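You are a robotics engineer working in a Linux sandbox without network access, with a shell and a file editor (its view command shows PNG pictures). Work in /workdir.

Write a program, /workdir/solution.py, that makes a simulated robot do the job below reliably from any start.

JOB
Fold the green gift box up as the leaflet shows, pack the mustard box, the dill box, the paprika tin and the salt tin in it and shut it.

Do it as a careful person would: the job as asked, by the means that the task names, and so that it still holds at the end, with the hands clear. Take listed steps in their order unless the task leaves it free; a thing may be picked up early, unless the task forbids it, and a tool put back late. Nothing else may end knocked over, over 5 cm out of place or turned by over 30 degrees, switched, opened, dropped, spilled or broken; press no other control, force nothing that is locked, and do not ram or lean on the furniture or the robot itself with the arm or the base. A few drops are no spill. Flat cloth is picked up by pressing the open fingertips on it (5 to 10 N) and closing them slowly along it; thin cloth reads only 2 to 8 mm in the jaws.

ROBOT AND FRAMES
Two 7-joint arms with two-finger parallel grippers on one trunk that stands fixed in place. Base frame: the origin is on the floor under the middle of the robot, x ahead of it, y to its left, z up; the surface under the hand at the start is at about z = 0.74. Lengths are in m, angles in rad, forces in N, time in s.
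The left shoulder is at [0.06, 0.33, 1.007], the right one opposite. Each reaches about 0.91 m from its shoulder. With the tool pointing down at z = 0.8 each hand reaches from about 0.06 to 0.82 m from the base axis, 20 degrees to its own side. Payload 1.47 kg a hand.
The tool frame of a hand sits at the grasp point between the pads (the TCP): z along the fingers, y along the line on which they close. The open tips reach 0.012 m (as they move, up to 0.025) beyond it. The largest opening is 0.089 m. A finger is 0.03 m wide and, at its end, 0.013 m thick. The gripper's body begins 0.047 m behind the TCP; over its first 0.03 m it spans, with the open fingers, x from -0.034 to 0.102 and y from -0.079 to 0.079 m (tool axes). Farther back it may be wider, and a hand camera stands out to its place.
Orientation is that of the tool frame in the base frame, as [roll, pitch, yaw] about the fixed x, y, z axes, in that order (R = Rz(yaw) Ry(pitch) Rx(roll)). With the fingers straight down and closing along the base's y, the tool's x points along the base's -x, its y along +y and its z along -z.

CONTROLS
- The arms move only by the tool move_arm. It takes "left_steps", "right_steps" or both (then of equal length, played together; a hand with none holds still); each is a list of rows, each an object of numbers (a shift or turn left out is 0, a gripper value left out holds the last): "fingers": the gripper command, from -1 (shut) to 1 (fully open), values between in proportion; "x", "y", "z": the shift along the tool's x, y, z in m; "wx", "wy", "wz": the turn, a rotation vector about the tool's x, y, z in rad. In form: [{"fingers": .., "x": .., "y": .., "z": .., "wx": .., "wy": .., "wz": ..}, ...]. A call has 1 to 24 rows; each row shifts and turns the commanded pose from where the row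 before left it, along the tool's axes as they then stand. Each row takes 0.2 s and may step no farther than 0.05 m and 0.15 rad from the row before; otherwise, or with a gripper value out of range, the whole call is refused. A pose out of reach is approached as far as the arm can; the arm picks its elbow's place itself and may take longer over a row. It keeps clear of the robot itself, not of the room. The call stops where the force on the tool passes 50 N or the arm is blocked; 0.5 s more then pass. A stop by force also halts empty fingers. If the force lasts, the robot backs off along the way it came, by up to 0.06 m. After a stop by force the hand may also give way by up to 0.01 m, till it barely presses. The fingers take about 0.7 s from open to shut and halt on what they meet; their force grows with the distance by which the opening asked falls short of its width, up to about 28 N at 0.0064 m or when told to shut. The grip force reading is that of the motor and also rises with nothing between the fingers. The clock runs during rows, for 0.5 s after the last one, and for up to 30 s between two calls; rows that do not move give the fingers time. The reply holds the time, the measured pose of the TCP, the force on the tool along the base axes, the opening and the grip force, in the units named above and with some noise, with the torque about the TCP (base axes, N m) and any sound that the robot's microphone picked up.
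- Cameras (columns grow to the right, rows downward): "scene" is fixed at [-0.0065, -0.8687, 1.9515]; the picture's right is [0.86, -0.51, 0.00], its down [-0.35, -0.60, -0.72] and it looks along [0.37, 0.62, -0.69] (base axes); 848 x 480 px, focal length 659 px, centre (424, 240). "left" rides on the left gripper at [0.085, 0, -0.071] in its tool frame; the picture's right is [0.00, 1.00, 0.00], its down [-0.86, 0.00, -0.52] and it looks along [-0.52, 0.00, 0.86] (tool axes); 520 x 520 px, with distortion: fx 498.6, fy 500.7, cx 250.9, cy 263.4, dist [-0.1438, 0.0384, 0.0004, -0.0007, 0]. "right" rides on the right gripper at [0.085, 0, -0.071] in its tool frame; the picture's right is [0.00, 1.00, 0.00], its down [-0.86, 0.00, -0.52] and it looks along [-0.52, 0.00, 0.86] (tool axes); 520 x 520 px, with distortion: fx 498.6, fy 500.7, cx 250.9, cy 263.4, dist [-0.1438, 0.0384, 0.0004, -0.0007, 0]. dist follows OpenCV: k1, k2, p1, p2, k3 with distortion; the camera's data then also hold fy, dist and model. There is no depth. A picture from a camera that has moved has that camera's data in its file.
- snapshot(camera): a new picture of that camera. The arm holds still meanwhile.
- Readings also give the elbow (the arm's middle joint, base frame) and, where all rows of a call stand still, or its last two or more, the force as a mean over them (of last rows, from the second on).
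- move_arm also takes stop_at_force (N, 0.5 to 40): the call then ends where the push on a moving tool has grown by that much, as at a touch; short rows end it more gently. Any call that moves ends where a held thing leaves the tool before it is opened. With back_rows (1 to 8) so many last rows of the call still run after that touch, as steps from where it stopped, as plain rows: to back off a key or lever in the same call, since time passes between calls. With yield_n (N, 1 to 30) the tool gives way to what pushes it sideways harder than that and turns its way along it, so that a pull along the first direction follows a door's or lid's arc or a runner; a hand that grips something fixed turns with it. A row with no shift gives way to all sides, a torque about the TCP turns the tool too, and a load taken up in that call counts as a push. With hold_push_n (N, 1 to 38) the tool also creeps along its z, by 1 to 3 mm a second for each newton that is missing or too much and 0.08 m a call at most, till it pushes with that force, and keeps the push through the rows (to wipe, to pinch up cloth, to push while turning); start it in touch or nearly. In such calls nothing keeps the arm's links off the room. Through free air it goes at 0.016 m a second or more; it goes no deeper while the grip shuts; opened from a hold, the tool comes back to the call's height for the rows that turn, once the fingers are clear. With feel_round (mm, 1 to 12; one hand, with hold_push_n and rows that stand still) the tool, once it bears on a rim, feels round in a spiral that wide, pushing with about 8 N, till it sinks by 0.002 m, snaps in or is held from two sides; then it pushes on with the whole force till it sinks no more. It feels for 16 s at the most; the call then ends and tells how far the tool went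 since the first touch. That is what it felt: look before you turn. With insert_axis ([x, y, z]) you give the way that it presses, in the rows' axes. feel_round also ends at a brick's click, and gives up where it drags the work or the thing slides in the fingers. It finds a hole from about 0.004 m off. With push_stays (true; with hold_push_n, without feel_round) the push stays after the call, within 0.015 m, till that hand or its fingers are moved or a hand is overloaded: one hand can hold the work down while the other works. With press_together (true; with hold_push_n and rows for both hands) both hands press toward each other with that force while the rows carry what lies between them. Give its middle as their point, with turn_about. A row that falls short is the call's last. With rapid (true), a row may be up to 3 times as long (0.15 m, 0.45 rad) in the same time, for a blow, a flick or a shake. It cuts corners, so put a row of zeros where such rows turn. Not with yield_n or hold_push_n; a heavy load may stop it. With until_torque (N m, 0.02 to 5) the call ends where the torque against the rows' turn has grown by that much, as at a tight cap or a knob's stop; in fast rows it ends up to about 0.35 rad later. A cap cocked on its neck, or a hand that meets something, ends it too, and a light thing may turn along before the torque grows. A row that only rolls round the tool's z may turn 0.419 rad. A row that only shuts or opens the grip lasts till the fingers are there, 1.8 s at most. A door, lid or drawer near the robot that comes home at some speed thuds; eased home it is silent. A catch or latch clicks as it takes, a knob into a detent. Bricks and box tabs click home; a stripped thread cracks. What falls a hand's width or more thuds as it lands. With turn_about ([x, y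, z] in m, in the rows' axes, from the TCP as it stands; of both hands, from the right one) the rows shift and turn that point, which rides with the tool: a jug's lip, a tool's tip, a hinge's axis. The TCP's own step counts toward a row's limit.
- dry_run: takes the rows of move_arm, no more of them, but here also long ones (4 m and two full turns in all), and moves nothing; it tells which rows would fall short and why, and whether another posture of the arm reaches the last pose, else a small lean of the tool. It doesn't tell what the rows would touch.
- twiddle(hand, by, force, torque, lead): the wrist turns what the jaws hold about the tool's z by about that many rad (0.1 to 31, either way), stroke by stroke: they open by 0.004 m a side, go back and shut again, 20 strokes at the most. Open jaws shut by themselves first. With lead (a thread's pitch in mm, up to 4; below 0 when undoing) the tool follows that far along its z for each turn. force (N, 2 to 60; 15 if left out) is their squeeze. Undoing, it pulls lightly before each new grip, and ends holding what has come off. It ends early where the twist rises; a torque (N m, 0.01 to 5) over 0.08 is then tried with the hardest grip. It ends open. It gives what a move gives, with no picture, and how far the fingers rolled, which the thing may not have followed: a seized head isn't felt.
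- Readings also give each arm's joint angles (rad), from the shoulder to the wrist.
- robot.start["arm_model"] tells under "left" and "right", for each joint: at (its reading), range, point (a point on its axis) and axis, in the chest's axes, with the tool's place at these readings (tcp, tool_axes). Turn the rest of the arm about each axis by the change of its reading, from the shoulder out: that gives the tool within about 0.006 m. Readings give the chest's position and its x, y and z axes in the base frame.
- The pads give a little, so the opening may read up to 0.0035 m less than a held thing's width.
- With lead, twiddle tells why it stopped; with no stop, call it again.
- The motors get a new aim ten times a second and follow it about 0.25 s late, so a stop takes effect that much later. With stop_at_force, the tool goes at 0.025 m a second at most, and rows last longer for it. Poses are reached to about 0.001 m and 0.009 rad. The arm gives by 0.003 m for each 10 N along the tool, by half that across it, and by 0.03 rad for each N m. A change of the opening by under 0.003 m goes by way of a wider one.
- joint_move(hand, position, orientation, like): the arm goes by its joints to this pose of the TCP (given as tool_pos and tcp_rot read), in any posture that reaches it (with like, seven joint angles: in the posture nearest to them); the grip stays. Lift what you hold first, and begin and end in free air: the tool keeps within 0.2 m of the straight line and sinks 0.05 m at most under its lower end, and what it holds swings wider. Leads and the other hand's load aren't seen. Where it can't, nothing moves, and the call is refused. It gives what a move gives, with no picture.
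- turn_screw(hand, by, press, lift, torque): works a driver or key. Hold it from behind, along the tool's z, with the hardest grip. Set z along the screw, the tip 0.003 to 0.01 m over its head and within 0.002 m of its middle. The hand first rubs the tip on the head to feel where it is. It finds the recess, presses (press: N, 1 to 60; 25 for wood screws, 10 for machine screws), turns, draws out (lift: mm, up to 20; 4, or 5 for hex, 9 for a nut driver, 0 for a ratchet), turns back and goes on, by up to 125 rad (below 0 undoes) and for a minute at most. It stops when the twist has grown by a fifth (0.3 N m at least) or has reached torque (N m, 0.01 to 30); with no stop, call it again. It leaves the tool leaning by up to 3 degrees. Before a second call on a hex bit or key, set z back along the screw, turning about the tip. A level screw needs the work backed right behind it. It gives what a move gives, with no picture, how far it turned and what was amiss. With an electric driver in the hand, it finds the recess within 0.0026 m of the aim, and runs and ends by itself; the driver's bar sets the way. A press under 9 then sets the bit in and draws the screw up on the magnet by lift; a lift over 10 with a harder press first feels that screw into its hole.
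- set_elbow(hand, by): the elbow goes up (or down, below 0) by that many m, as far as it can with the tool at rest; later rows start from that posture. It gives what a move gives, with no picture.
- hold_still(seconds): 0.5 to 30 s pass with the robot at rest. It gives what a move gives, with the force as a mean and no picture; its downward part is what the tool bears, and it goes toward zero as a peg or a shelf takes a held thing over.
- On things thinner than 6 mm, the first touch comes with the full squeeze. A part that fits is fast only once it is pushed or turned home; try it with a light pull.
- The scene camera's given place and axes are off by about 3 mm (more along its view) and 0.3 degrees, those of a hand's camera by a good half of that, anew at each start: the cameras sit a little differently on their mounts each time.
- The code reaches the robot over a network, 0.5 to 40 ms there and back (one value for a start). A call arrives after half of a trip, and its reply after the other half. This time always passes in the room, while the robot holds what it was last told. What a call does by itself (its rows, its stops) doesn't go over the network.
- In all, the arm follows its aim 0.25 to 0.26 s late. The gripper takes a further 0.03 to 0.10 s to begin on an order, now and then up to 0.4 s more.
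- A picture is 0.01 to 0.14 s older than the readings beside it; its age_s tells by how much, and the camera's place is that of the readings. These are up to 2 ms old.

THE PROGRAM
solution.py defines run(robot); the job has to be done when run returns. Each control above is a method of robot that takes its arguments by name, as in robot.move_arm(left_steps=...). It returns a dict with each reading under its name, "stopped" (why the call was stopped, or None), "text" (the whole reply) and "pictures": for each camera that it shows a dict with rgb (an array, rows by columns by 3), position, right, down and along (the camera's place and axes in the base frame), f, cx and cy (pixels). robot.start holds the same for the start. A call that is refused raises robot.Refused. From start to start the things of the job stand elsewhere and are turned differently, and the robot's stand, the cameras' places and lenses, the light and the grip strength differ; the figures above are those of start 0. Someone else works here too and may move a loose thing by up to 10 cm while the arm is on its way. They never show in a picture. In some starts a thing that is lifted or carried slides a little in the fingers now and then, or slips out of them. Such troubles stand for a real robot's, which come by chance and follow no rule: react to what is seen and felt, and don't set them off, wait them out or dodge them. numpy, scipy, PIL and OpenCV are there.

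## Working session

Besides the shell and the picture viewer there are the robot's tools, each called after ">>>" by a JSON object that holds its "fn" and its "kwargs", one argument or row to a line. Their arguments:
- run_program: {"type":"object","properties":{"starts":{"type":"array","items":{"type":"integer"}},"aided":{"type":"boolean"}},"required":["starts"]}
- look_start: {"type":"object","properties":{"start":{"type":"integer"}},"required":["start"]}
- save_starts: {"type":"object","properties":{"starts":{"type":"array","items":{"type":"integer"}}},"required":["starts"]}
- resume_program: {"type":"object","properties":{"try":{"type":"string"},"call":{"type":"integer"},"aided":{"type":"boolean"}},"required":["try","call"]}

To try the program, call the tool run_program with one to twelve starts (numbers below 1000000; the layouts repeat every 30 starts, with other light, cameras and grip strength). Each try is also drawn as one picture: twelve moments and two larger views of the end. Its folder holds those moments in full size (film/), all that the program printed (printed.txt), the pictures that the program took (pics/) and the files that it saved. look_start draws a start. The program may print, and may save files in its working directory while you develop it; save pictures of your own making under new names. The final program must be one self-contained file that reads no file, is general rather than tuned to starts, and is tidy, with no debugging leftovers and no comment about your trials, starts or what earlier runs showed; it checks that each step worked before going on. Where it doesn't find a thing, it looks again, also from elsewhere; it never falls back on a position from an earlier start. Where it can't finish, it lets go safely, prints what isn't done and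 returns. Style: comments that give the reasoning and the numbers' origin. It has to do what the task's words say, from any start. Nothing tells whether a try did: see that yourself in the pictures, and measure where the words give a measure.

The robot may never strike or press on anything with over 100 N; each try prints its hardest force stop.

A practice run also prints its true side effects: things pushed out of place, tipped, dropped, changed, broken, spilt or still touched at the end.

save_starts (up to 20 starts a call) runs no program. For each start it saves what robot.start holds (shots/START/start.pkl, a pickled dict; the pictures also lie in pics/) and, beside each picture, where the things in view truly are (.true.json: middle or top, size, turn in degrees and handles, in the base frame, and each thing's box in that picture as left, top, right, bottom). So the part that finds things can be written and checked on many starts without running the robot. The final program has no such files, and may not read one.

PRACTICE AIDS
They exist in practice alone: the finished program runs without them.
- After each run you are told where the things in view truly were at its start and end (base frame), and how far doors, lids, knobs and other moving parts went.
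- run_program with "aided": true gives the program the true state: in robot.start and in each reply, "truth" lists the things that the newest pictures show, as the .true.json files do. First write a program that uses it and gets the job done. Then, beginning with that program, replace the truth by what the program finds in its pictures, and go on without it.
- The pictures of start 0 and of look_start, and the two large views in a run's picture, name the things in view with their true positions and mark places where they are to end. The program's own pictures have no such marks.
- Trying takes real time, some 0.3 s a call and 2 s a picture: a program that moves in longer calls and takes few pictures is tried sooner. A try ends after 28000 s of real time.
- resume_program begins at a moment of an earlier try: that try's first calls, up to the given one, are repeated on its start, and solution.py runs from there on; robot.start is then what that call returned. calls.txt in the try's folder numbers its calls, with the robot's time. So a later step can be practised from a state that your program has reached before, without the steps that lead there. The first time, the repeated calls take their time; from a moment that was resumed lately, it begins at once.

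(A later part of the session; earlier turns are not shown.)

View /tmp/m.png

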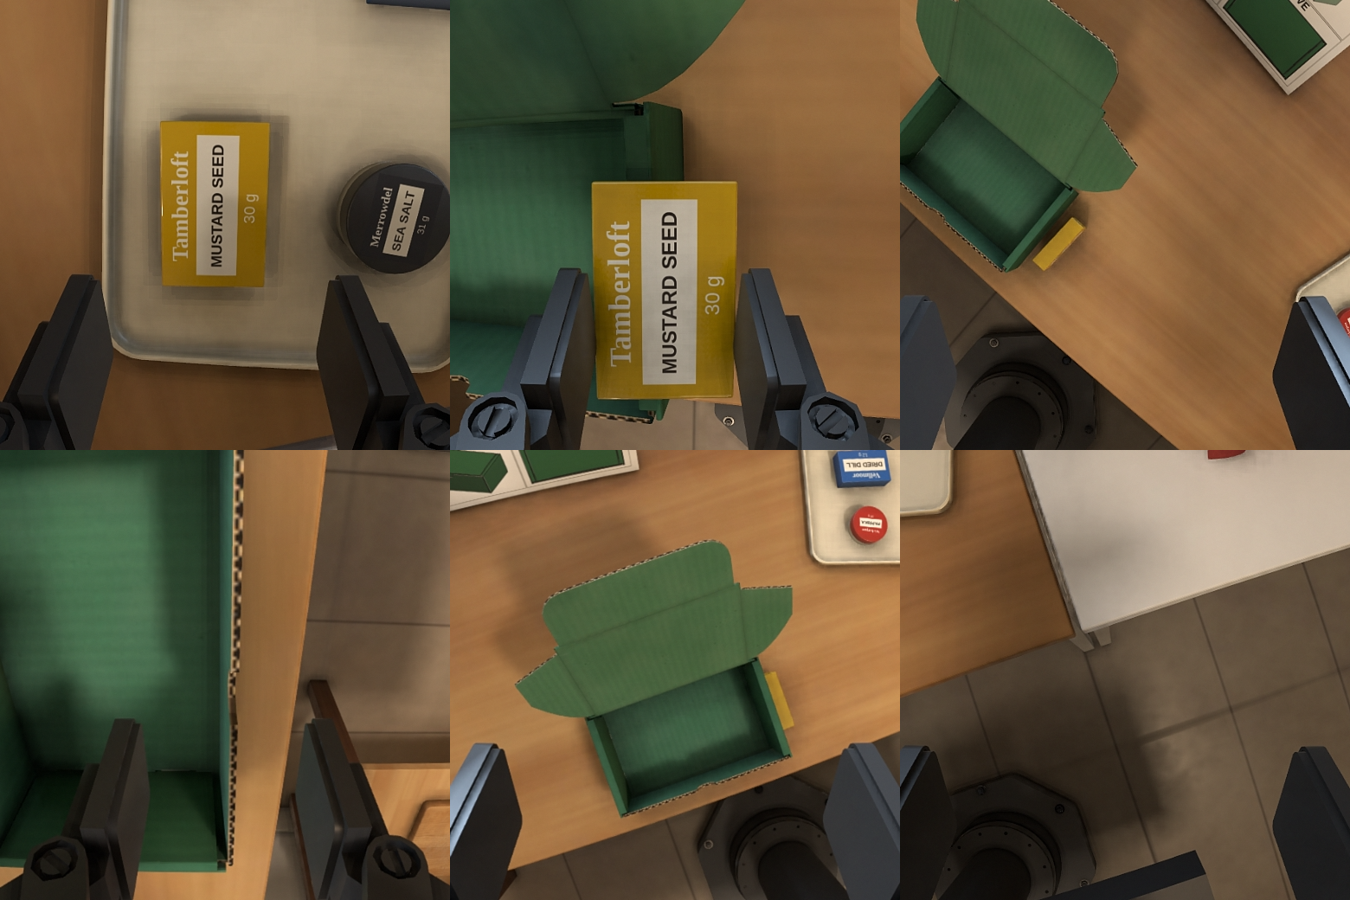

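```bash
cd /workdir; ls; wc -l src/*.py solution.py; cmp solution.py dev/solution_064.py && echo same; ls runs | tail -15; ls runs/064_start168 runs/064_start168/pics | head -60
```

```text
__pycache__
dev
pics
runs
shots
solution.py
src
start0
   190 src/a_geometry.py
   348 src/b_arms.py
   313 src/c_vision.py
   189 src/d_scene.py
   892 src/e_steps.py
   104 src/f_job.py
     2 src/y_fixed.py
   137 src/z_dev.py
  2036 solution.py
  4211 total
same
063_start21
063_start22
063_start23
064_start168
064_start169
064_start170
064_start171
064_start172
064_start173
064_start174
064_start175
064_start176
064_start177
064_start178
064_start179
runs/064_start168:
calls.txt
film
film.png
pics
printed.txt
solution.py

runs/064_start168/pics:
000_left.json
000_left.png
000_right.json
000_right.png
000_scene.json
000_scene.png
001_left.json
001_left.png
002_right.json
002_right.png
003_scene.json
003_scene.png
008_left.json
008_left.png
010_left.json
010_left.png
014_right.json
014_right.png
016_right.json
016_right.png
019_right.json
019_right.png
022_right.json
022_right.png
025_right.json
025_right.png
030_left.json
030_left.png
069_right.json
069_right.png
074_left.json
074_left.png
076_left.json
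076_left.png
078_left.json
078_left.png
081_left.json
081_left.png
083_left.json
083_left.png
```

```bash
cd /workdir; cat src/f_job.py
```

```text
# ---------------------------------------------------------------------------
# The job: each step is given a place where both hands can do it, is done, is
# checked, and is tried again if need be.
# ---------------------------------------------------------------------------

def best_place(scene, steps):
    """The box at the place that suits the first step, and as many as may be of those after it."""
    def suited(box):
        return len(list(itertools.takewhile(lambda step: step.suits(box, EASY, 10), steps)))

    # The box stays near the table's edge and in the middle between the arms, as far as the tray allows.
    yaws = steps[0].yaws
    places = sorted(itertools.product((95, 75), range(60, 400, 20), yaws),
                    key=lambda place: abs(place[1] - 140) + 6 * abs(place[2] - yaws[0]) - 2 * place[0])
    boxes = [scene.box.at(scene.edge + x, y, scene.box.yaw + wrap(yaw - scene.box.yaw)) for x, y, yaw in places]
    best, most = None, 0
    for box in boxes:
        count = suited(box)
        if count > most:
            best, most = box, count
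        if most == len(steps):
            break
    best = best or next((box for box in boxes if steps[0].suits(box, DOABLE, 5)), None)
    if best is None:
        raise Failed("there is no place on the table where the hands can do it")
    return best


def way_round_tray(scene, goal):
    """The box at short intervals on its way to the goal. It is turned as far to the left of the goal as needed."""
    least = min(12, scene.tray_gap(scene.box) - 1)
    for y in np.arange(goal.y, 460, 20):
        way = [scene.box]
        for place in (vec(goal.x, y, scene.box.yaw), vec(goal.x, y, goal.yaw), vec(goal.x, goal.y, goal.yaw)):
            start = vec(way[-1].x, way[-1].y, way[-1].yaw)
            n = math.ceil(max(abs(place[2] - start[2]) / 6, np.linalg.norm((place - start)[:2]) / 20))
            way += [goal.at(*between) for between in np.linspace(start, place, n + 1)[1:]]
        if min(map(scene.tray_gap, way)) >= least:
            return way
    raise Failed("there is no way for the box past the tray")


def slide_box(scene, steps):
    """Takes the box by its front wall and slides it to a place that suits the next steps."""
    def grips(camera):
        return [box.pose((0, -HALF_V, 30), -UP, camera * U, 0) for box in way]

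    scene.let_go()
    way = way_round_tray(scene, best_place(scene, steps))
    effort, hand, camera = min((scene.effort(hand, grips(camera)), hand, camera) for hand in OTHER for camera in (-1, 1))
    if effort == math.inf:
        raise Failed("neither hand can slide the box to its place")
    scene.reach(hand, grips(camera)[0]._replace(opening=45), 60)
    steps[0].pinch(hand)
    scene.arms.move(hand, grips(camera), holding=True)
    scene.box = way[-1]
    scene.arms.grip(hand, 45)
    scene.withdraw(hand)
    scene.survey(hand)


def carry_out(scene, steps):
    """Does the first of the steps."""
    step, trouble = steps[0], None
    for _ in range(5):
        try:
            # A place that only just suits is given up if a hand has found no way there.
            if not step.suits(scene.box, *((EASY, 10) if isinstance(trouble, NoWay) else (DOABLE, 0))):
                slide_box(scene, steps)
                if not step.suits(scene.box, DOABLE, 0):
                    raise Failed("the box has not come to lie where it was to")
            step.act()
            trouble = Failed("it did not come out as it should")
        except Failed as failure:
            trouble = failure
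            scene.let_go()
        if step.done():
            return
    raise trouble


def run(robot):
    scene = Scene(robot)
    steps = [RaiseFront(scene, 1), LiftBack(scene, -1), CreaseBack(scene, -1), FoldEars(scene, -1), FoldEars(scene, 1),
             LiftSide(scene, 1), RollSide(scene, 1), LiftSide(scene, -1), RollSide(scene, -1),
             *(Pack(scene, name, side) for name, side in zip(SPICES, (-1, 1, 1, -1))),
             BendLidFlaps(scene, 1), ShutLid(scene, -1)]
    try:
        scene.find_blank()
        scene.find_tray()
        while steps:
            carry_out(scene, steps)
            steps.pop(0)
        print("The box is folded, packed and shut.")
    except (Failed, robot.Refused) as trouble:
        print(f"Stopped, as {trouble}. Not done: {', '.join(step.name for step in steps)}.")
    try:
        scene.let_go()
        for hand in OTHER:
            scene.park(hand)
    except (Failed, robot.Refused) as trouble:
        print(f"The hands are not quite out of the way, as {trouble}.")
```

```bash
cd /workdir; cat src/a_geometry.py src/d_scene.py
```

```text
"""Folds the green gift box from its flat blank, packs the four spices in it and shuts it.

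The order is the leaflet's: front and back wall up, ears in, side walls rolled over the ears till
their tabs click, spices in, wings and tuck flap bent, lid shut. After each step the box is measured
in a new picture, and a step that has not worked is done again.
"""

import contextlib
import functools
import itertools
import math
import re
from collections import namedtuple

import cv2
import numpy as np
from scipy.spatial.transform import Rotation

# ---------------------------------------------------------------------------
# Geometry. Lengths are in mm and angles in degrees; only the class Arms talks
# to the robot in m and rad.
# ---------------------------------------------------------------------------

U, V, UP = np.eye(3)
OTHER = {"left": "right", "right": "left"}
TABLE = 740.0       # height of the table's top

# A pose of the TCP, and the opening that goes with it (None: as it is).
Pose = namedtuple("Pose", "p R opening", defaults=[None])


class Failed(Exception):
    """A step could not be done."""


class NoWay(Failed):
    """A hand cannot get to where it is wanted."""


def sin(a):
    return math.sin(math.radians(a))


def cos(a):
    return math.cos(math.radians(a))


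def wrap(a):
    return (a + 180) % 360 - 180


def vec(*v):
    return np.array(v, float)


def unit(v):
    return np.asarray(v, float) / np.linalg.norm(v)


def turn(axis, angle):
    return cv2.Rodrigues(unit(axis) * math.radians(angle))[0]


def turn_between(R0, R1):
    """The rotation vector (rad, in the axes of R0) that leads from R0 to R1."""
    return cv2.Rodrigues(R0.T @ R1)[0].ravel()


def between_poses(a, b, share):
    return Pose(a.p + share * (b.p - a.p), a.R @ cv2.Rodrigues(share * turn_between(a.R, b.R))[0])


def axes(z, x):
    """Tool axes with the fingers along z and the camera as near to x as can be."""
    z = unit(z)
    x = unit(np.asarray(x, float) - z * np.dot(x, z))
    return np.column_stack([x, np.cross(z, x), z])


def leaning(towards, angle):
    """The fingers' direction when the wrist leans from upright towards a level direction."""
    return -unit([towards[0], towards[1], 0]) * sin(angle) - UP * cos(angle)


def tip_length(opening):
    """How far the tips stand beyond the TCP. They ride on 55 mm links: 12 mm open, 24.5 mm shut."""
    return math.sqrt(55 ** 2 - (opening / 2 - 9) ** 2) - 29.76


def shifted(pose, by):
    return pose._replace(p=pose.p + by)


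def swung(pose, spot, axis, angle):
    """The pose turned about a spot that is given in its own axes."""
    arm, R = pose.R @ spot, turn(axis, angle)
    return pose._replace(p=pose.p + arm - R @ arm, R=R @ pose.R)


def backed(pose, by):
    """The pose drawn back along its own fingers."""
    return shifted(pose, -by * pose.R[:, 2])


# ---------------------------------------------------------------------------
# The blank, measured in rectified pictures. Box axes: u to the right, v towards
# the lid, w up, from the middle of the floor's underside.
# ---------------------------------------------------------------------------

CARD = 3.0                          # thickness; the creases lie half way up
HALF_U, HALF_V = 98.0, 56.5         # creases round the floor
WALL = 61.0                         # height of front and back wall
EAR_U = 95.0                        # creases of the ears
SIDE, STRIP, INNER = 61.5, 6.8, 59.2    # outer wall, wall top, inner wall
LID, TUCK = 110.0, 54.5
WING_U = 87.5                       # creases of the lid's wings
FLAP_U = HALF_U + SIDE + STRIP + INNER      # end of a flat side flap
TUCK_V = HALF_V + WALL + LID + TUCK         # end of the flat tuck flap

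# A panel hangs on its parent by a crease; `out` is the way it points while flat.
Panel = namedtuple("Panel", "parent crease out outline")


def blank_panels():
    def mirrored(half):
        return half + [(-u, v) for u, v in reversed(half)]

    top_v, lid_v = HALF_V + WALL, HALF_V + WALL + LID
    notch = [(11 * cos(a), 11 * sin(a) - top_v) for a in (0, 30, 60, 80)]
    panels = {
        "floor": Panel(None, None, None, mirrored([(HALF_U, -HALF_V), (HALF_U, HALF_V)])),
        "front": Panel("floor", (0, -HALF_V), (0, -1), mirrored([(EAR_U, -HALF_V), (EAR_U, -top_v)] + notch)),
        "back": Panel("floor", (0, HALF_V), (0, 1), mirrored([(EAR_U, HALF_V), (EAR_U, top_v)])),
        "lid": Panel("back", (0, top_v), (0, 1), mirrored([(WING_U, top_v), (WING_U, lid_v)])),
        "tuck": Panel("lid", (0, lid_v), (0, 1),
                      mirrored([(82.5, lid_v), (82.5, 262), (80, 272), (72.5, 279.5), (62.5, TUCK_V)])),
    }
    ear = [(EAR_U, 59.5), (143.5, 59.5), (147.5, 63.5), (147.5, 100), (123, 114.5), (EAR_U, 114.5)]
    wing = [(WING_U, 119), (103, 124.5), (121, 139.5), (139, 166), (139, 202), (WING_U, 220)]
    for s in (-1, 1):
        for wall, f in (("front", -1), ("back", 1)):
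            panels[wall + " ear", s] = Panel(wall, (s * EAR_U, 0), (s, 0), [(s * u, f * v) for u, v in ear])
        panels["wing", s] = Panel("lid", (s * WING_U, 0), (s, 0), [(s * u, v) for u, v in wing])
        parent, u = "floor", HALF_U
        for name, width, near, far in (("outer", SIDE, 57.5, 57.5), ("strip", STRIP, 53.5, 53.5), ("inner", INNER, 53.5, 50.5)):
            outline = [(s * u, -near), (s * (u + width), -far), (s * (u + width), far), (s * u, near)]
            panels[name, s] = Panel(parent, (s * u, 0), (s, 0), outline)
            parent, u = (name, s), u + width
    return panels


PANELS = blank_panels()


class Box:
    """Where the box lies and how far each crease is folded (0 is flat, inwards counts up)."""

    def __init__(self, x, y, yaw, folds=None):
        self.x, self.y, self.yaw = x, y, yaw
        self.folds = dict(folds or {})
        self.origin = vec(x, y, TABLE)
        self.R = turn(UP, yaw)

    def at(self, x, y, yaw):
        return Box(x, y, yaw, self.folds)

    def folded(self, folds):
        return Box(self.x, self.y, self.yaw, {**self.folds, **folds})

    def to_base(self, points):
        return np.asarray(points, float) @ self.R.T + self.origin

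    def from_base(self, points):
        return (np.asarray(points, float) - self.origin) @ self.R

    def frames(self):
        """For each panel (R, t), which take its points on the flat blank to the base frame."""
        frames = {"floor": (self.R, self.origin)}
        for name, panel in PANELS.items():
            if panel.parent:
                R, t = frames[panel.parent]
                crease = vec(*panel.crease, CARD / 2)
                fold = turn((panel.out[1], -panel.out[0], 0), self.folds.get(name, 0.0))
                frames[name] = (R @ fold, t + R @ (crease - fold @ crease))
        return frames

    def pose(self, point, z, x, opening, spot=(0, 0)):
        """The pose that puts a spot of the fingertips (tool x, y) on a point; all in box axes."""
        R = self.R @ axes(z, x)
        return Pose(self.to_base(point) - R @ vec(*spot, tip_length(opening)), R, opening)


# ---------------------------------------------------------------------------
# The scene: what is known of the things on the table, and the ways to look at
# them and to get to them.
# ---------------------------------------------------------------------------

SIDE_OF = {"left": 1, "right": -1}      # the sign of y on that hand's side


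def view_pose(target, heading, towards, tilt):
    """The camera 430 mm from the target, from where it takes in the whole blank. The fingers point
    towards the heading, 31 degrees off the line of sight."""
    along = leaning(towards, tilt)
    R = axes(along, heading) @ turn(V, 31.2)
    return Pose(target - 430 * along - R @ vec(85, 0, -71), R, 89)


class Scene:
    def __init__(self, robot):
        self.arms = Arms(robot)
        self.shifts = dict.fromkeys(("left", "right", "scene"), np.zeros(3))
        self.busy = set()       # hands that are at work on something
        self.box = None
        self.edge = None        # x of the table's front edge
        self.tray = None        # x, y, yaw
        self.spices = {}        # x, y, yaw of those that have been found and not yet taken
        self.looks = dict(SPICES)       # what each is thought to look like from above

    # Keeping clear.

    def obstacles(self):
        """The leaflet, which leans at the back of the table, and the tray with its spices."""
        blocks = []
        if self.edge is not None:
            R = turn(V, 20)
            blocks.append(Block(vec(self.edge + 410, 200, TABLE) + R @ (100, 0, 160), R, vec(100, 350, 160)))
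        if self.tray is not None:
            half = vec(*TRAY_SIZE[:2], SPICE_TOP - TABLE) / 2
            blocks.append(Block(vec(*self.tray[:2], TABLE + half[2]), turn(UP, self.tray[2]), half))
        return blocks

    def blocks(self):
        table = Block(vec(0, 0, TABLE - 50), np.eye(3), vec(2000, 2000, 50))
        return [table] + self.obstacles() + (card_blocks(self.box) if self.box else [])

    def rim(self):
        """The tray's rim as a string of small balls."""
        corners = rectangle(*TRAY_SIZE[:2]) @ turn(UP, self.tray[2])[:2, :2].T + self.tray[:2]
        return np.array([(*point, TABLE + 8, 3) for i in range(4) for point in np.linspace(corners[i - 1], corners[i], 25)])

    def tray_gap(self, box):
        return gap_to_blocks(self.rim(), card_blocks(box))

    def effort(self, hand, poses):
        """The arm's worst strain on its way through the poses; infinite if it can't get through."""
        chain = self.arms.chains[hand]
        if min(gap_to_blocks(hand_balls(pose), self.obstacles()) for pose in poses) < 8:
            return math.inf
        postures = chain.follow(poses)
        return max(map(chain.strain, postures)) if postures else math.inf

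    # Getting about.

    def park(self, hand):
        pose = Pose(vec(380, 440 * SIDE_OF[hand], 1040), axes(-UP, U))
        if np.linalg.norm(self.arms.aim[hand].p - pose.p) > 10:
            self.arms.travel(hand, pose, self.blocks())

    def go(self, hand, pose, holding=False):
        if OTHER[hand] not in self.busy:
            self.park(OTHER[hand])
        self.arms.travel(hand, pose, self.blocks(), holding)

    def reach(self, hand, pose, back=50):
        """Goes behind a pose at the box, makes sure that the box is still there, and comes up along the fingers."""
        self.go(hand, backed(pose, back))
        if not self.busy and box_moved(self.picture(hand), self.box):
            thought = self.box
            self.survey(hand)
            if np.linalg.norm(self.box.origin - thought.origin) > 5 or abs(self.box.yaw - thought.yaw) > 3:
                raise Failed("the box is no longer where it was")
            self.go(hand, backed(pose, back))
        self.busy.add(hand)
        self.arms.move(hand, [pose], 25)

    def withdraw(self, hand, by=70):
        """The hand first stops straining where it stands, or it would drag the box along."""
        pose = self.arms.pose(hand)
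        self.arms.move(hand, [pose, backed(pose, by)])
        self.busy.discard(hand)

    def let_go(self):
        """Takes both hands off whatever they are doing. The one that holds the work down goes last,
        unless it hems the other in."""
        for hand in 2 * sorted(self.busy, key=lambda hand: hand in self.arms.holding):
            if hand in self.busy:
                with contextlib.suppress(Failed):
                    if self.arms.opening(hand) > 1.5:
                        self.arms.grip(hand, min(self.arms.opening(hand) + 25, 89))
                    self.withdraw(hand, 100)
        if self.busy:
            raise Failed("a hand cannot be drawn back")

    # Looking.

    def picture(self, camera):
        data = self.arms.call("snapshot", camera=camera)["pictures"][camera]
        return Picture(data, np.vstack([self.arms.balls(hand) for hand in OTHER]), self.shifts[camera])

    def look_at(self, hand, target, towards=None, least_tilt=0, turns=(0, 40, -40)):
        """A picture from as nearly above the target as the arm can manage, or None. The camera stands
        off towards the shoulder unless told otherwise."""
        chain, other = self.arms.chains[hand], OTHER[hand]
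        away = unit((target - chain.shoulder) * [1, 1, 0])
        for tilt, angle in itertools.product(range(least_tilt, 46, 10), turns):
            pose = view_pose(target, turn(UP, angle) @ away, -away if towards is None else towards, tilt)
            q = chain.solve(pose)
            if q is None or chain.strain(q) > DOABLE:
                continue
            if other not in self.busy or gap_between(chain.balls(q, 89), self.arms.balls(other)) > 30:
                with contextlib.suppress(NoWay):
                    self.go(hand, pose)
                    return self.picture(hand)
        return None

    def sweep(self, first=()):
        """Pictures of these spots, and then of the whole table, part by part."""
        for x, y in [*first, *((620, y) for y in (-200, -450, 50, 300))]:
            picture = self.look_at("left" if y > 150 else "right", vec(x, y, TABLE))
            if picture:
                yield picture

    def find_blank(self):
        """Finds the flat blank, and with its help the cameras' errors and the table's edge."""
        def views():
            yield [self.picture(camera) for camera in self.shifts]
            for picture in self.sweep():
                yield [picture, self.picture("scene")]

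        for pictures in views():
            self.box = search_box(pictures, Box(0, 0, 0), range(-180, 180, 6))
            if self.box:
                middle = self.box.to_base((0, 40, 0))
                pictures = [self.look_at("left", middle, turns=(110, -110)), self.look_at("left", middle), self.look_at("right", middle)]
                result = all(pictures) and calibrated(pictures, ("left", "left", "right"), self.box)
                if result:
                    self.box, shifts = result
                    self.shifts.update(shifts)
                    self.edge = table_edge(pictures)
                    return
        raise Failed("the flat box is not to be seen")

    def find_spices(self, names, near):
        """Looks near a spot, then all over the table. The places of their neighbours are renewed on the way."""
        for picture in self.sweep([near]):
            for name in {*names, *self.spices}:
                place = search_spice(picture, self.looks[name], SPICE_TOP, picture.middle(SPICE_TOP), 230)
                if place is not None:
                    self.spices[name] = place
            missing = [name for name in names if name not in self.spices]
            if not missing:
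                return
        raise Failed(f"the {missing[0]} is not to be seen")

    def find_tray(self):
        """Finds the spices, which are first sought beside the blank, and the tray round them."""
        self.find_spices(SPICES, (self.edge + 230, self.box.y - 400))
        middle = np.mean([place[:2] for place in self.spices.values()], axis=0)
        self.tray = search_tray([next(self.sweep([middle]))], middle)

    def survey(self, hand, creases=(), least_tilt=0, seen_from=None):
        """Measures anew where the box is and how far these creases are folded. Returns the picture.
        The camera stands off to the hand's own side, unless a direction in box axes is given."""
        if self.box.folds.get("back", 0) > 60:      # the raised lid creeps, and each degree of it would look like 1 mm
            creases = list(dict.fromkeys([*creases, "lid"]))
        for viewer, tilt in ((hand, least_tilt), (OTHER[hand], least_tilt), (hand, 30), (OTHER[hand], 30)):
            corners = np.vstack(card_faces(self.box, UP))
            middle = (corners.min(0) + corners.max(0)) / 2
            middle = np.mean([middle, middle, *(block.middle for block in card_blocks(self.box, creases))], axis=0)
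            towards = vec(-0.5, SIDE_OF[viewer], 0) if seen_from is None else self.box.R @ seen_from
            picture = self.look_at(viewer, middle, towards, tilt) or self.look_at(viewer, middle)
            box = picture and (measure_box([picture], self.box, creases)
                               or search_box([picture], self.box, self.box.yaw + np.arange(-45, 46, 5), creases))
            if box:
                self.box = box
                return picture
            self.let_go()
        raise Failed("the box is not to be seen, or not in the shape that it should have")
```

```bash
cd /workdir; cat src/c_vision.py
```

```text
# ---------------------------------------------------------------------------
# Seeing. A thing is found by its colour, and then measured by fitting the
# silhouette of its known shape to the pictures.
# ---------------------------------------------------------------------------

AGREED = 0.7        # a silhouette that fits agrees to 0.9 or more, a wrong one to about 0.3


def ramp(values, no, yes):
    """0 at `no` and beyond, 1 at `yes` and beyond."""
    return np.clip((values - no) / (yes - no), 0, 1)


def square(size):
    return np.ones((size, size), np.uint8)


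def filled(shape, polygons):
    image = np.zeros(shape, np.uint8)
    for polygon in polygons:
        cv2.fillPoly(image, [np.round(16 * polygon).astype(np.int32)], 1, shift=4)
    return np.float32(image)


class Picture:
    """A picture without its lens distortion. Its colours are kept as logarithms of ratios,
    which shadows and the exposure leave alone."""

    def __init__(self, data, robot_balls, shift):
        self.R = np.array([data["right"], data["down"], data["along"]])
        self.place = 1000 * np.array(data["position"]) + shift @ self.R
        self.K = np.array([[data["f"], 0, data["cx"]], [0, data.get("fy", data["f"]), data["cy"]], [0, 0, 1]])
        rgb = cv2.undistort(np.float32(data["rgb"]), self.K, np.array(data.get("dist", np.zeros(5)), float))
        self.rgb = cv2.GaussianBlur(rgb, (0, 0), 0.7)
        red, green, blue = cv2.split(np.log(self.rgb + 4))
        self.red_green, self.green_blue, self.light = red - green, green - blue, (red + green + blue) / 3
        self.seen = np.ones(red.shape, np.float32)      # 0 where the robot is in the way
        for ball in robot_balls:
            depth = (ball[:3] - self.place) @ self.R[2]
            if depth > 1.6 * ball[3]:
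                middle = self.pixels(ball[:3]).round().astype(int).tolist()
                cv2.circle(self.seen, middle, round(1.5 * ball[3] * data["f"] / depth), 0, -1)

    def pixels(self, points):
        seen_from_here = (np.asarray(points) - self.place) @ self.R.T @ self.K.T
        return seen_from_here[..., :2] / np.maximum(seen_from_here[..., 2:], 5)

    def middle(self, z):
        """Where the line of sight meets a level plane."""
        return self.place + self.R[2] * (z - self.place[2]) / self.R[2, 2]

    def silhouette(self, faces):
        return filled(self.seen.shape, map(self.pixels, faces))


class Map:
    """A level plane from above: 1 where some picture shows the colour, -1 where none does,
    0 where nothing is seen. Unless told otherwise, it covers all that the arms can reach."""

    def __init__(self, pictures, colour, z, middle=(620, 25), half=(380, 775), cell=3.0):
        self.cell = cell
        self.x, self.y = np.meshgrid(*(np.arange(m - h, m + h, cell) for m, h in zip(middle, half)))
        layers = []
        for picture in pictures:
            where = np.float32(picture.pixels(np.dstack([self.x, self.y, np.full(self.x.shape, z)])))
            image = np.where(picture.seen > 0, cv2.GaussianBlur(colour(picture), (0, 0), 1), np.float32("nan"))
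            layers.append(cv2.remap(image, where, None, cv2.INTER_NEAREST, borderValue=math.nan))
        self.values = np.nan_to_num(2 * np.fmax.reduce(layers) - 1)

    def drawn(self, outlines, yaw, reach):
        """The outlines, turned by the yaw, as cells round the middle of a square of that reach."""
        half, fine = math.ceil(reach / self.cell), 3
        to_cells = turn(UP, yaw)[:2, :2].T * fine / self.cell
        size = 2 * half + 1
        image = filled((fine * size,) * 2, (outline[:, :2] @ to_cells + fine * half + 1 for outline in outlines))
        return cv2.resize(image, (size, size), interpolation=cv2.INTER_AREA)

    def weighed(self, weights):
        return cv2.filter2D(self.values, -1, weights, borderType=cv2.BORDER_CONSTANT)

    def mean(self, shape):
        return self.weighed(shape / shape.sum())

    def best(self, scores_at, yaws):
        """The best score, and its place (x, y, yaw)."""
        found = []
        for yaw in yaws:
            scores = scores_at(yaw)
            cell = scores.argmax()
            found.append((scores.flat[cell], vec(self.x.flat[cell], self.y.flat[cell], yaw)))
        return max(found, key=lambda item: item[0])

    def search(self, outlines, yaws):
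        """The place at which a shape covers most of the colour and has least of it round about."""
        reach = max(np.linalg.norm(outline[:, :2], axis=1).max() for outline in outlines) + 5 * self.cell

        def scores_at(yaw):
            shape = self.drawn(outlines, yaw, reach)
            return self.weighed(2 * shape - cv2.dilate(shape, square(9)))

        return self.best(scores_at, yaws)[1]


class Fit:
    """Fits a shape to pictures. `faces(values, picture)` gives its faces for the values that are sought."""

    def __init__(self, pictures, colour, faces):
        self.views = [(picture, colour(picture)) for picture in pictures]
        self.faces = faces

    def misfit(self, values, blur):
        """Where silhouette and colour differ, blurred over that many pixels. Its square is an area in pixels."""
        parts = []
        for picture, colour in self.views:
            differing = (picture.silhouette(self.faces(values, picture)) - colour) * picture.seen
            small = cv2.resize(differing, None, fx=1 / blur, fy=1 / blur, interpolation=cv2.INTER_AREA)
            parts.append(blur * cv2.GaussianBlur(small, (0, 0), 1).ravel())
        return np.concatenate(parts)

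    def wrong_area(self, values):
        return float(np.square(self.misfit(values, 4)).sum())

    def refine(self, guess, steps, blurs):
        """Gauss-Newton from coarse to fine. A value's step moves its edge by about a pixel.
        A faint pull towards the guess keeps those values in place that the pictures don't show."""
        values, pull = np.array(guess, float), 0.02
        for blur in blurs:
            moves = np.diag(steps) * blur / 2
            for _ in range(6):
                J = np.array([self.misfit(values + move, blur) - self.misfit(values - move, blur) for move in moves]) / blur
                change = np.linalg.solve(J @ J.T + (pull + 2 / blur) * np.eye(len(values)),
                                         -J @ self.misfit(values, blur) - pull * (values - guess) / steps)
                values += np.clip(change, -3 * blur, 3 * blur) * steps
                if np.abs(change).max() < 0.1 * blur:
                    break
        return values

    def agreement(self, values):
        """1 if all along the outline the colour is inside and not outside, 0 if the two don't differ."""
        good, length = 0.0, 0.0
        for picture, colour in self.views:
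            shape = cv2.morphologyEx(picture.silhouette(self.faces(values, picture)), cv2.MORPH_CLOSE, square(7))
            inside = cv2.erode(shape, square(7)) - cv2.erode(shape, square(11))
            outside = cv2.dilate(shape, square(11)) - cv2.dilate(shape, square(7))
            good += ((inside * (colour > 0.5) + outside * (colour < 0.5)) * picture.seen).sum()
            length += ((inside + outside) * picture.seen).sum()
        return 2 * good / length - 1 if length > 400 else 0.0


# The card.

def card_colour(picture):
    """Red against green is about -0.4 on the card, 0 on grey things and 0.3 on the wood."""
    card = np.float32((picture.red_green < -0.13) & (picture.green_blue > -0.04))
    # A threshold moves a blurred edge towards its darker side. Along the outline, the card's share
    # of each pixel is therefore taken from where the pixel lies between its neighbours.
    near = cv2.getStructuringElement(cv2.MORPH_ELLIPSE, (9, 9))
    green = picture.rgb[..., 1] - picture.rgb[..., 0]
    share = (green - cv2.erode(green, near)) / (cv2.morphologyEx(green, cv2.MORPH_GRADIENT, near) + 1e-3)
    return np.where(cv2.morphologyEx(card, cv2.MORPH_GRADIENT, near) > 0, ramp(share, 0.2, 0.8), card)


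def card_faces(box, eye):
    """The side of each panel that is turned to the eye. The cut edges are brown and don't count."""
    faces = []
    for name, (R, t) in box.frames().items():
        outline = np.array(PANELS[name].outline)
        w = CARD if (eye - t) @ R[:, 2] > CARD / 2 else 0.0
        faces.append(np.c_[outline, np.full(len(outline), w)] @ R.T + t)
    return faces


PLACE_STEPS = [0.8, 0.8, 0.3]       # mm, mm, degrees: about a pixel each, seen from 0.4 m


def box_fit(pictures, box, creases=()):
    """The fit of the box's place and of these creases, the values to begin with, and the box for given values."""
    def box_of(values):
        return box.at(*values[:3]).folded(dict(zip(creases, values[3:])))

    fit = Fit(pictures, card_colour, lambda values, picture: card_faces(box_of(values), picture.place))
    return fit, vec(box.x, box.y, box.yaw, *(box.folds.get(name, 0.0) for name in creases)), box_of


def measure_box(pictures, box, creases=()):
    """The box as the pictures show it, if it is roughly where it is thought to be; else None."""
    fit, values, box_of = box_fit(pictures, box)
    fit, values, box_of = box_fit(pictures, box_of(fit.refine(values, PLACE_STEPS, (16, 8))), creases)
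    # A crease may be far from where it is thought to be; another angle has to fit clearly better.
    for i in range(3, len(values)):
        others = [np.r_[values[:i], angle, values[i + 1:]] for angle in range(-50, 111, 10)]
        panel = list(PANELS).index(creases[i - 3])
        others = [other for other in others if card_faces(box_of(other), UP)[panel][:, 2].min() > TABLE - 3]
        best = min(others, key=fit.wrong_area, default=values)
        if fit.wrong_area(best) < fit.wrong_area(values) - 250:
            values = best
    values = fit.refine(values, PLACE_STEPS + [0.6] * len(creases), (8, 4, 2))
    return box_of(values) if fit.agreement(values) > AGREED else None


def search_box(pictures, box, yaws, creases=()):
    """The box wherever the pictures show it, or None."""
    place = Map(pictures, card_colour, TABLE + CARD).search(card_faces(box.at(0, 0, 0), 2000 * UP), yaws)
    return measure_box(pictures, box.at(*place), creases)


def box_moved(picture, box):
    """Whether a picture from close by fits a box that lies 2 to 10 cm off clearly better."""
    fit, values, _ = box_fit([picture], box)
    shifts = [r * vec(cos(a), sin(a), 0) for r in (20, 40, 70, 100) for a in range(0, 360, 30)]
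    return min(fit.wrong_area(values + shift) for shift in shifts) < 0.5 * fit.wrong_area(values) - 2000


def calibrated(pictures, cameras, box):
    """The flat blank, and how far each camera is from its given place (along its own axes).

    That error is about 2 mm and turns with the hand, so views with different headings show it."""
    def faces(values, picture):
        shift = values[3:].reshape(-1, 3)[list(OTHER).index(cameras[pictures.index(picture)])]
        return [face - shift @ picture.R for face in card_faces(box.at(*values[:3]), picture.place)]

    fit = Fit(pictures, card_colour, faces)
    values = fit.refine(np.r_[box.x, box.y, box.yaw, np.zeros(6)], PLACE_STEPS + [0.8, 0.8, 2.0] * 2, (8, 4, 2))
    if fit.agreement(values) < AGREED or np.abs(values[3:].reshape(-1, 3)[:, :2]).max() > 7:
        return None     # the blank was moved between the pictures
    return box.at(*values[:3]), dict(zip(OTHER, values[3:].reshape(-1, 3)))


# The table and the tray.

def wood_colour(picture):
    """Red against blue is 0.65 or more on the wood, and 0.4 at most on the tray and the floor."""
    return ramp(picture.red_green + picture.green_blue, 0.45, 0.62) * ramp(picture.green_blue - picture.red_green, 0.45, 0.3)


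def table_edge(pictures):
    """The x of the table's front edge. Card may jut out over it and tells nothing."""
    wood, card = Map(pictures, wood_colour, TABLE), Map(pictures, card_colour, TABLE)
    wood_beyond = np.cumsum((wood.values * (card.values < 0)).sum(axis=0)[::-1])
    return wood.x[0, ::-1][wood_beyond.argmax()]


def rectangle(length, width):
    return np.array([(-1, -1), (1, -1), (1, 1), (-1, 1)]) * (length / 2, width / 2)


TRAY_SIZE = (270.0, 170.0, 12.0)
TRAY_FLOOR = 4.0


def search_tray(pictures, near):
    """The tray's place: the rectangle round the spices that is not wood."""
    view = Map(pictures, lambda picture: 1 - wood_colour(picture), TABLE + TRAY_SIZE[2], near, (200, 200))
    return view.search([rectangle(*TRAY_SIZE[:2])], range(0, 180, 3))


# The spices. Each is 18 mm high and has a white label in the middle of its coloured top.
# The ramps reach from a white thing to the colour; glare leaves about half of that.

def mustard_colour(picture):
    return ramp(picture.green_blue - picture.red_green, 0.1, 0.5) * (picture.red_green > 0)


def dill_colour(picture):
    return ramp(picture.green_blue, 0.1, -0.3)


def paprika_colour(picture):
    return ramp(picture.red_green - picture.green_blue, 0.0, 0.5)


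def grey_colour(picture):
    return ramp(np.abs(picture.red_green) + np.abs(picture.green_blue), 0.6, 0.4)


def salt_colour(picture):
    darker_than_label = ramp(cv2.dilate(picture.light, square(81)) - picture.light, 0.3, 1.3)
    return grey_colour(picture) * darker_than_label


Spice = namedtuple("Spice", "colour outline label width round")
SPICE_HEIGHT = 18.0
SPICE_TOP = TABLE + TRAY_FLOOR + SPICE_HEIGHT
SPICE_BOX = rectangle(66, 42), rectangle(56, 16), 42.0, False
SPICE_TIN = np.array([(23 * cos(a), 23 * sin(a)) for a in range(0, 360, 15)]), rectangle(29, 11), 46.0, True
SPICES = {"mustard box": Spice(mustard_colour, *SPICE_BOX), "dill box": Spice(dill_colour, *SPICE_BOX),
          "paprika tin": Spice(paprika_colour, *SPICE_TIN), "salt tin": Spice(salt_colour, *SPICE_TIN)}


def overturned(spice):
    """Underneath it has no label, and a tin is of bare metal there."""
    return spice._replace(colour=grey_colour if spice.round else spice.colour, label=None)


def search_spice(picture, spice, top, near, reach):
    """The place (x, y, yaw) of a spice whose top is at this height, within reach of a spot; or None.

    The top must have more of the colour than both its label and its surroundings."""
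    view = Map([picture], spice.colour, top, near[:2], (reach + 45,) * 2, 1.5)

    def scores_at(yaw):
        face, wider = (view.drawn([scale * spice.outline], yaw, 55) for scale in (1, 1.35))
        if spice.label is None:
            return view.mean(face) - view.mean(wider - face) - 0.6      # the corner of a larger thing stands out by 1.1
        label = view.drawn([spice.label], yaw, 55)
        on_label, on_face, round_about = map(view.mean, (label, face - label, wider - face))
        return np.sqrt(np.maximum(on_face - on_label, 0) * np.maximum(on_face - round_about, 0))

    score, place = view.best(scores_at, range(0, 180, 15))
    score, place = view.best(scores_at, np.arange(-8, 9, 2) + place[2])
    return place if score > 0.7 else None     # a spice scores 0.9 to 1.6, other things 0.5 at most
```

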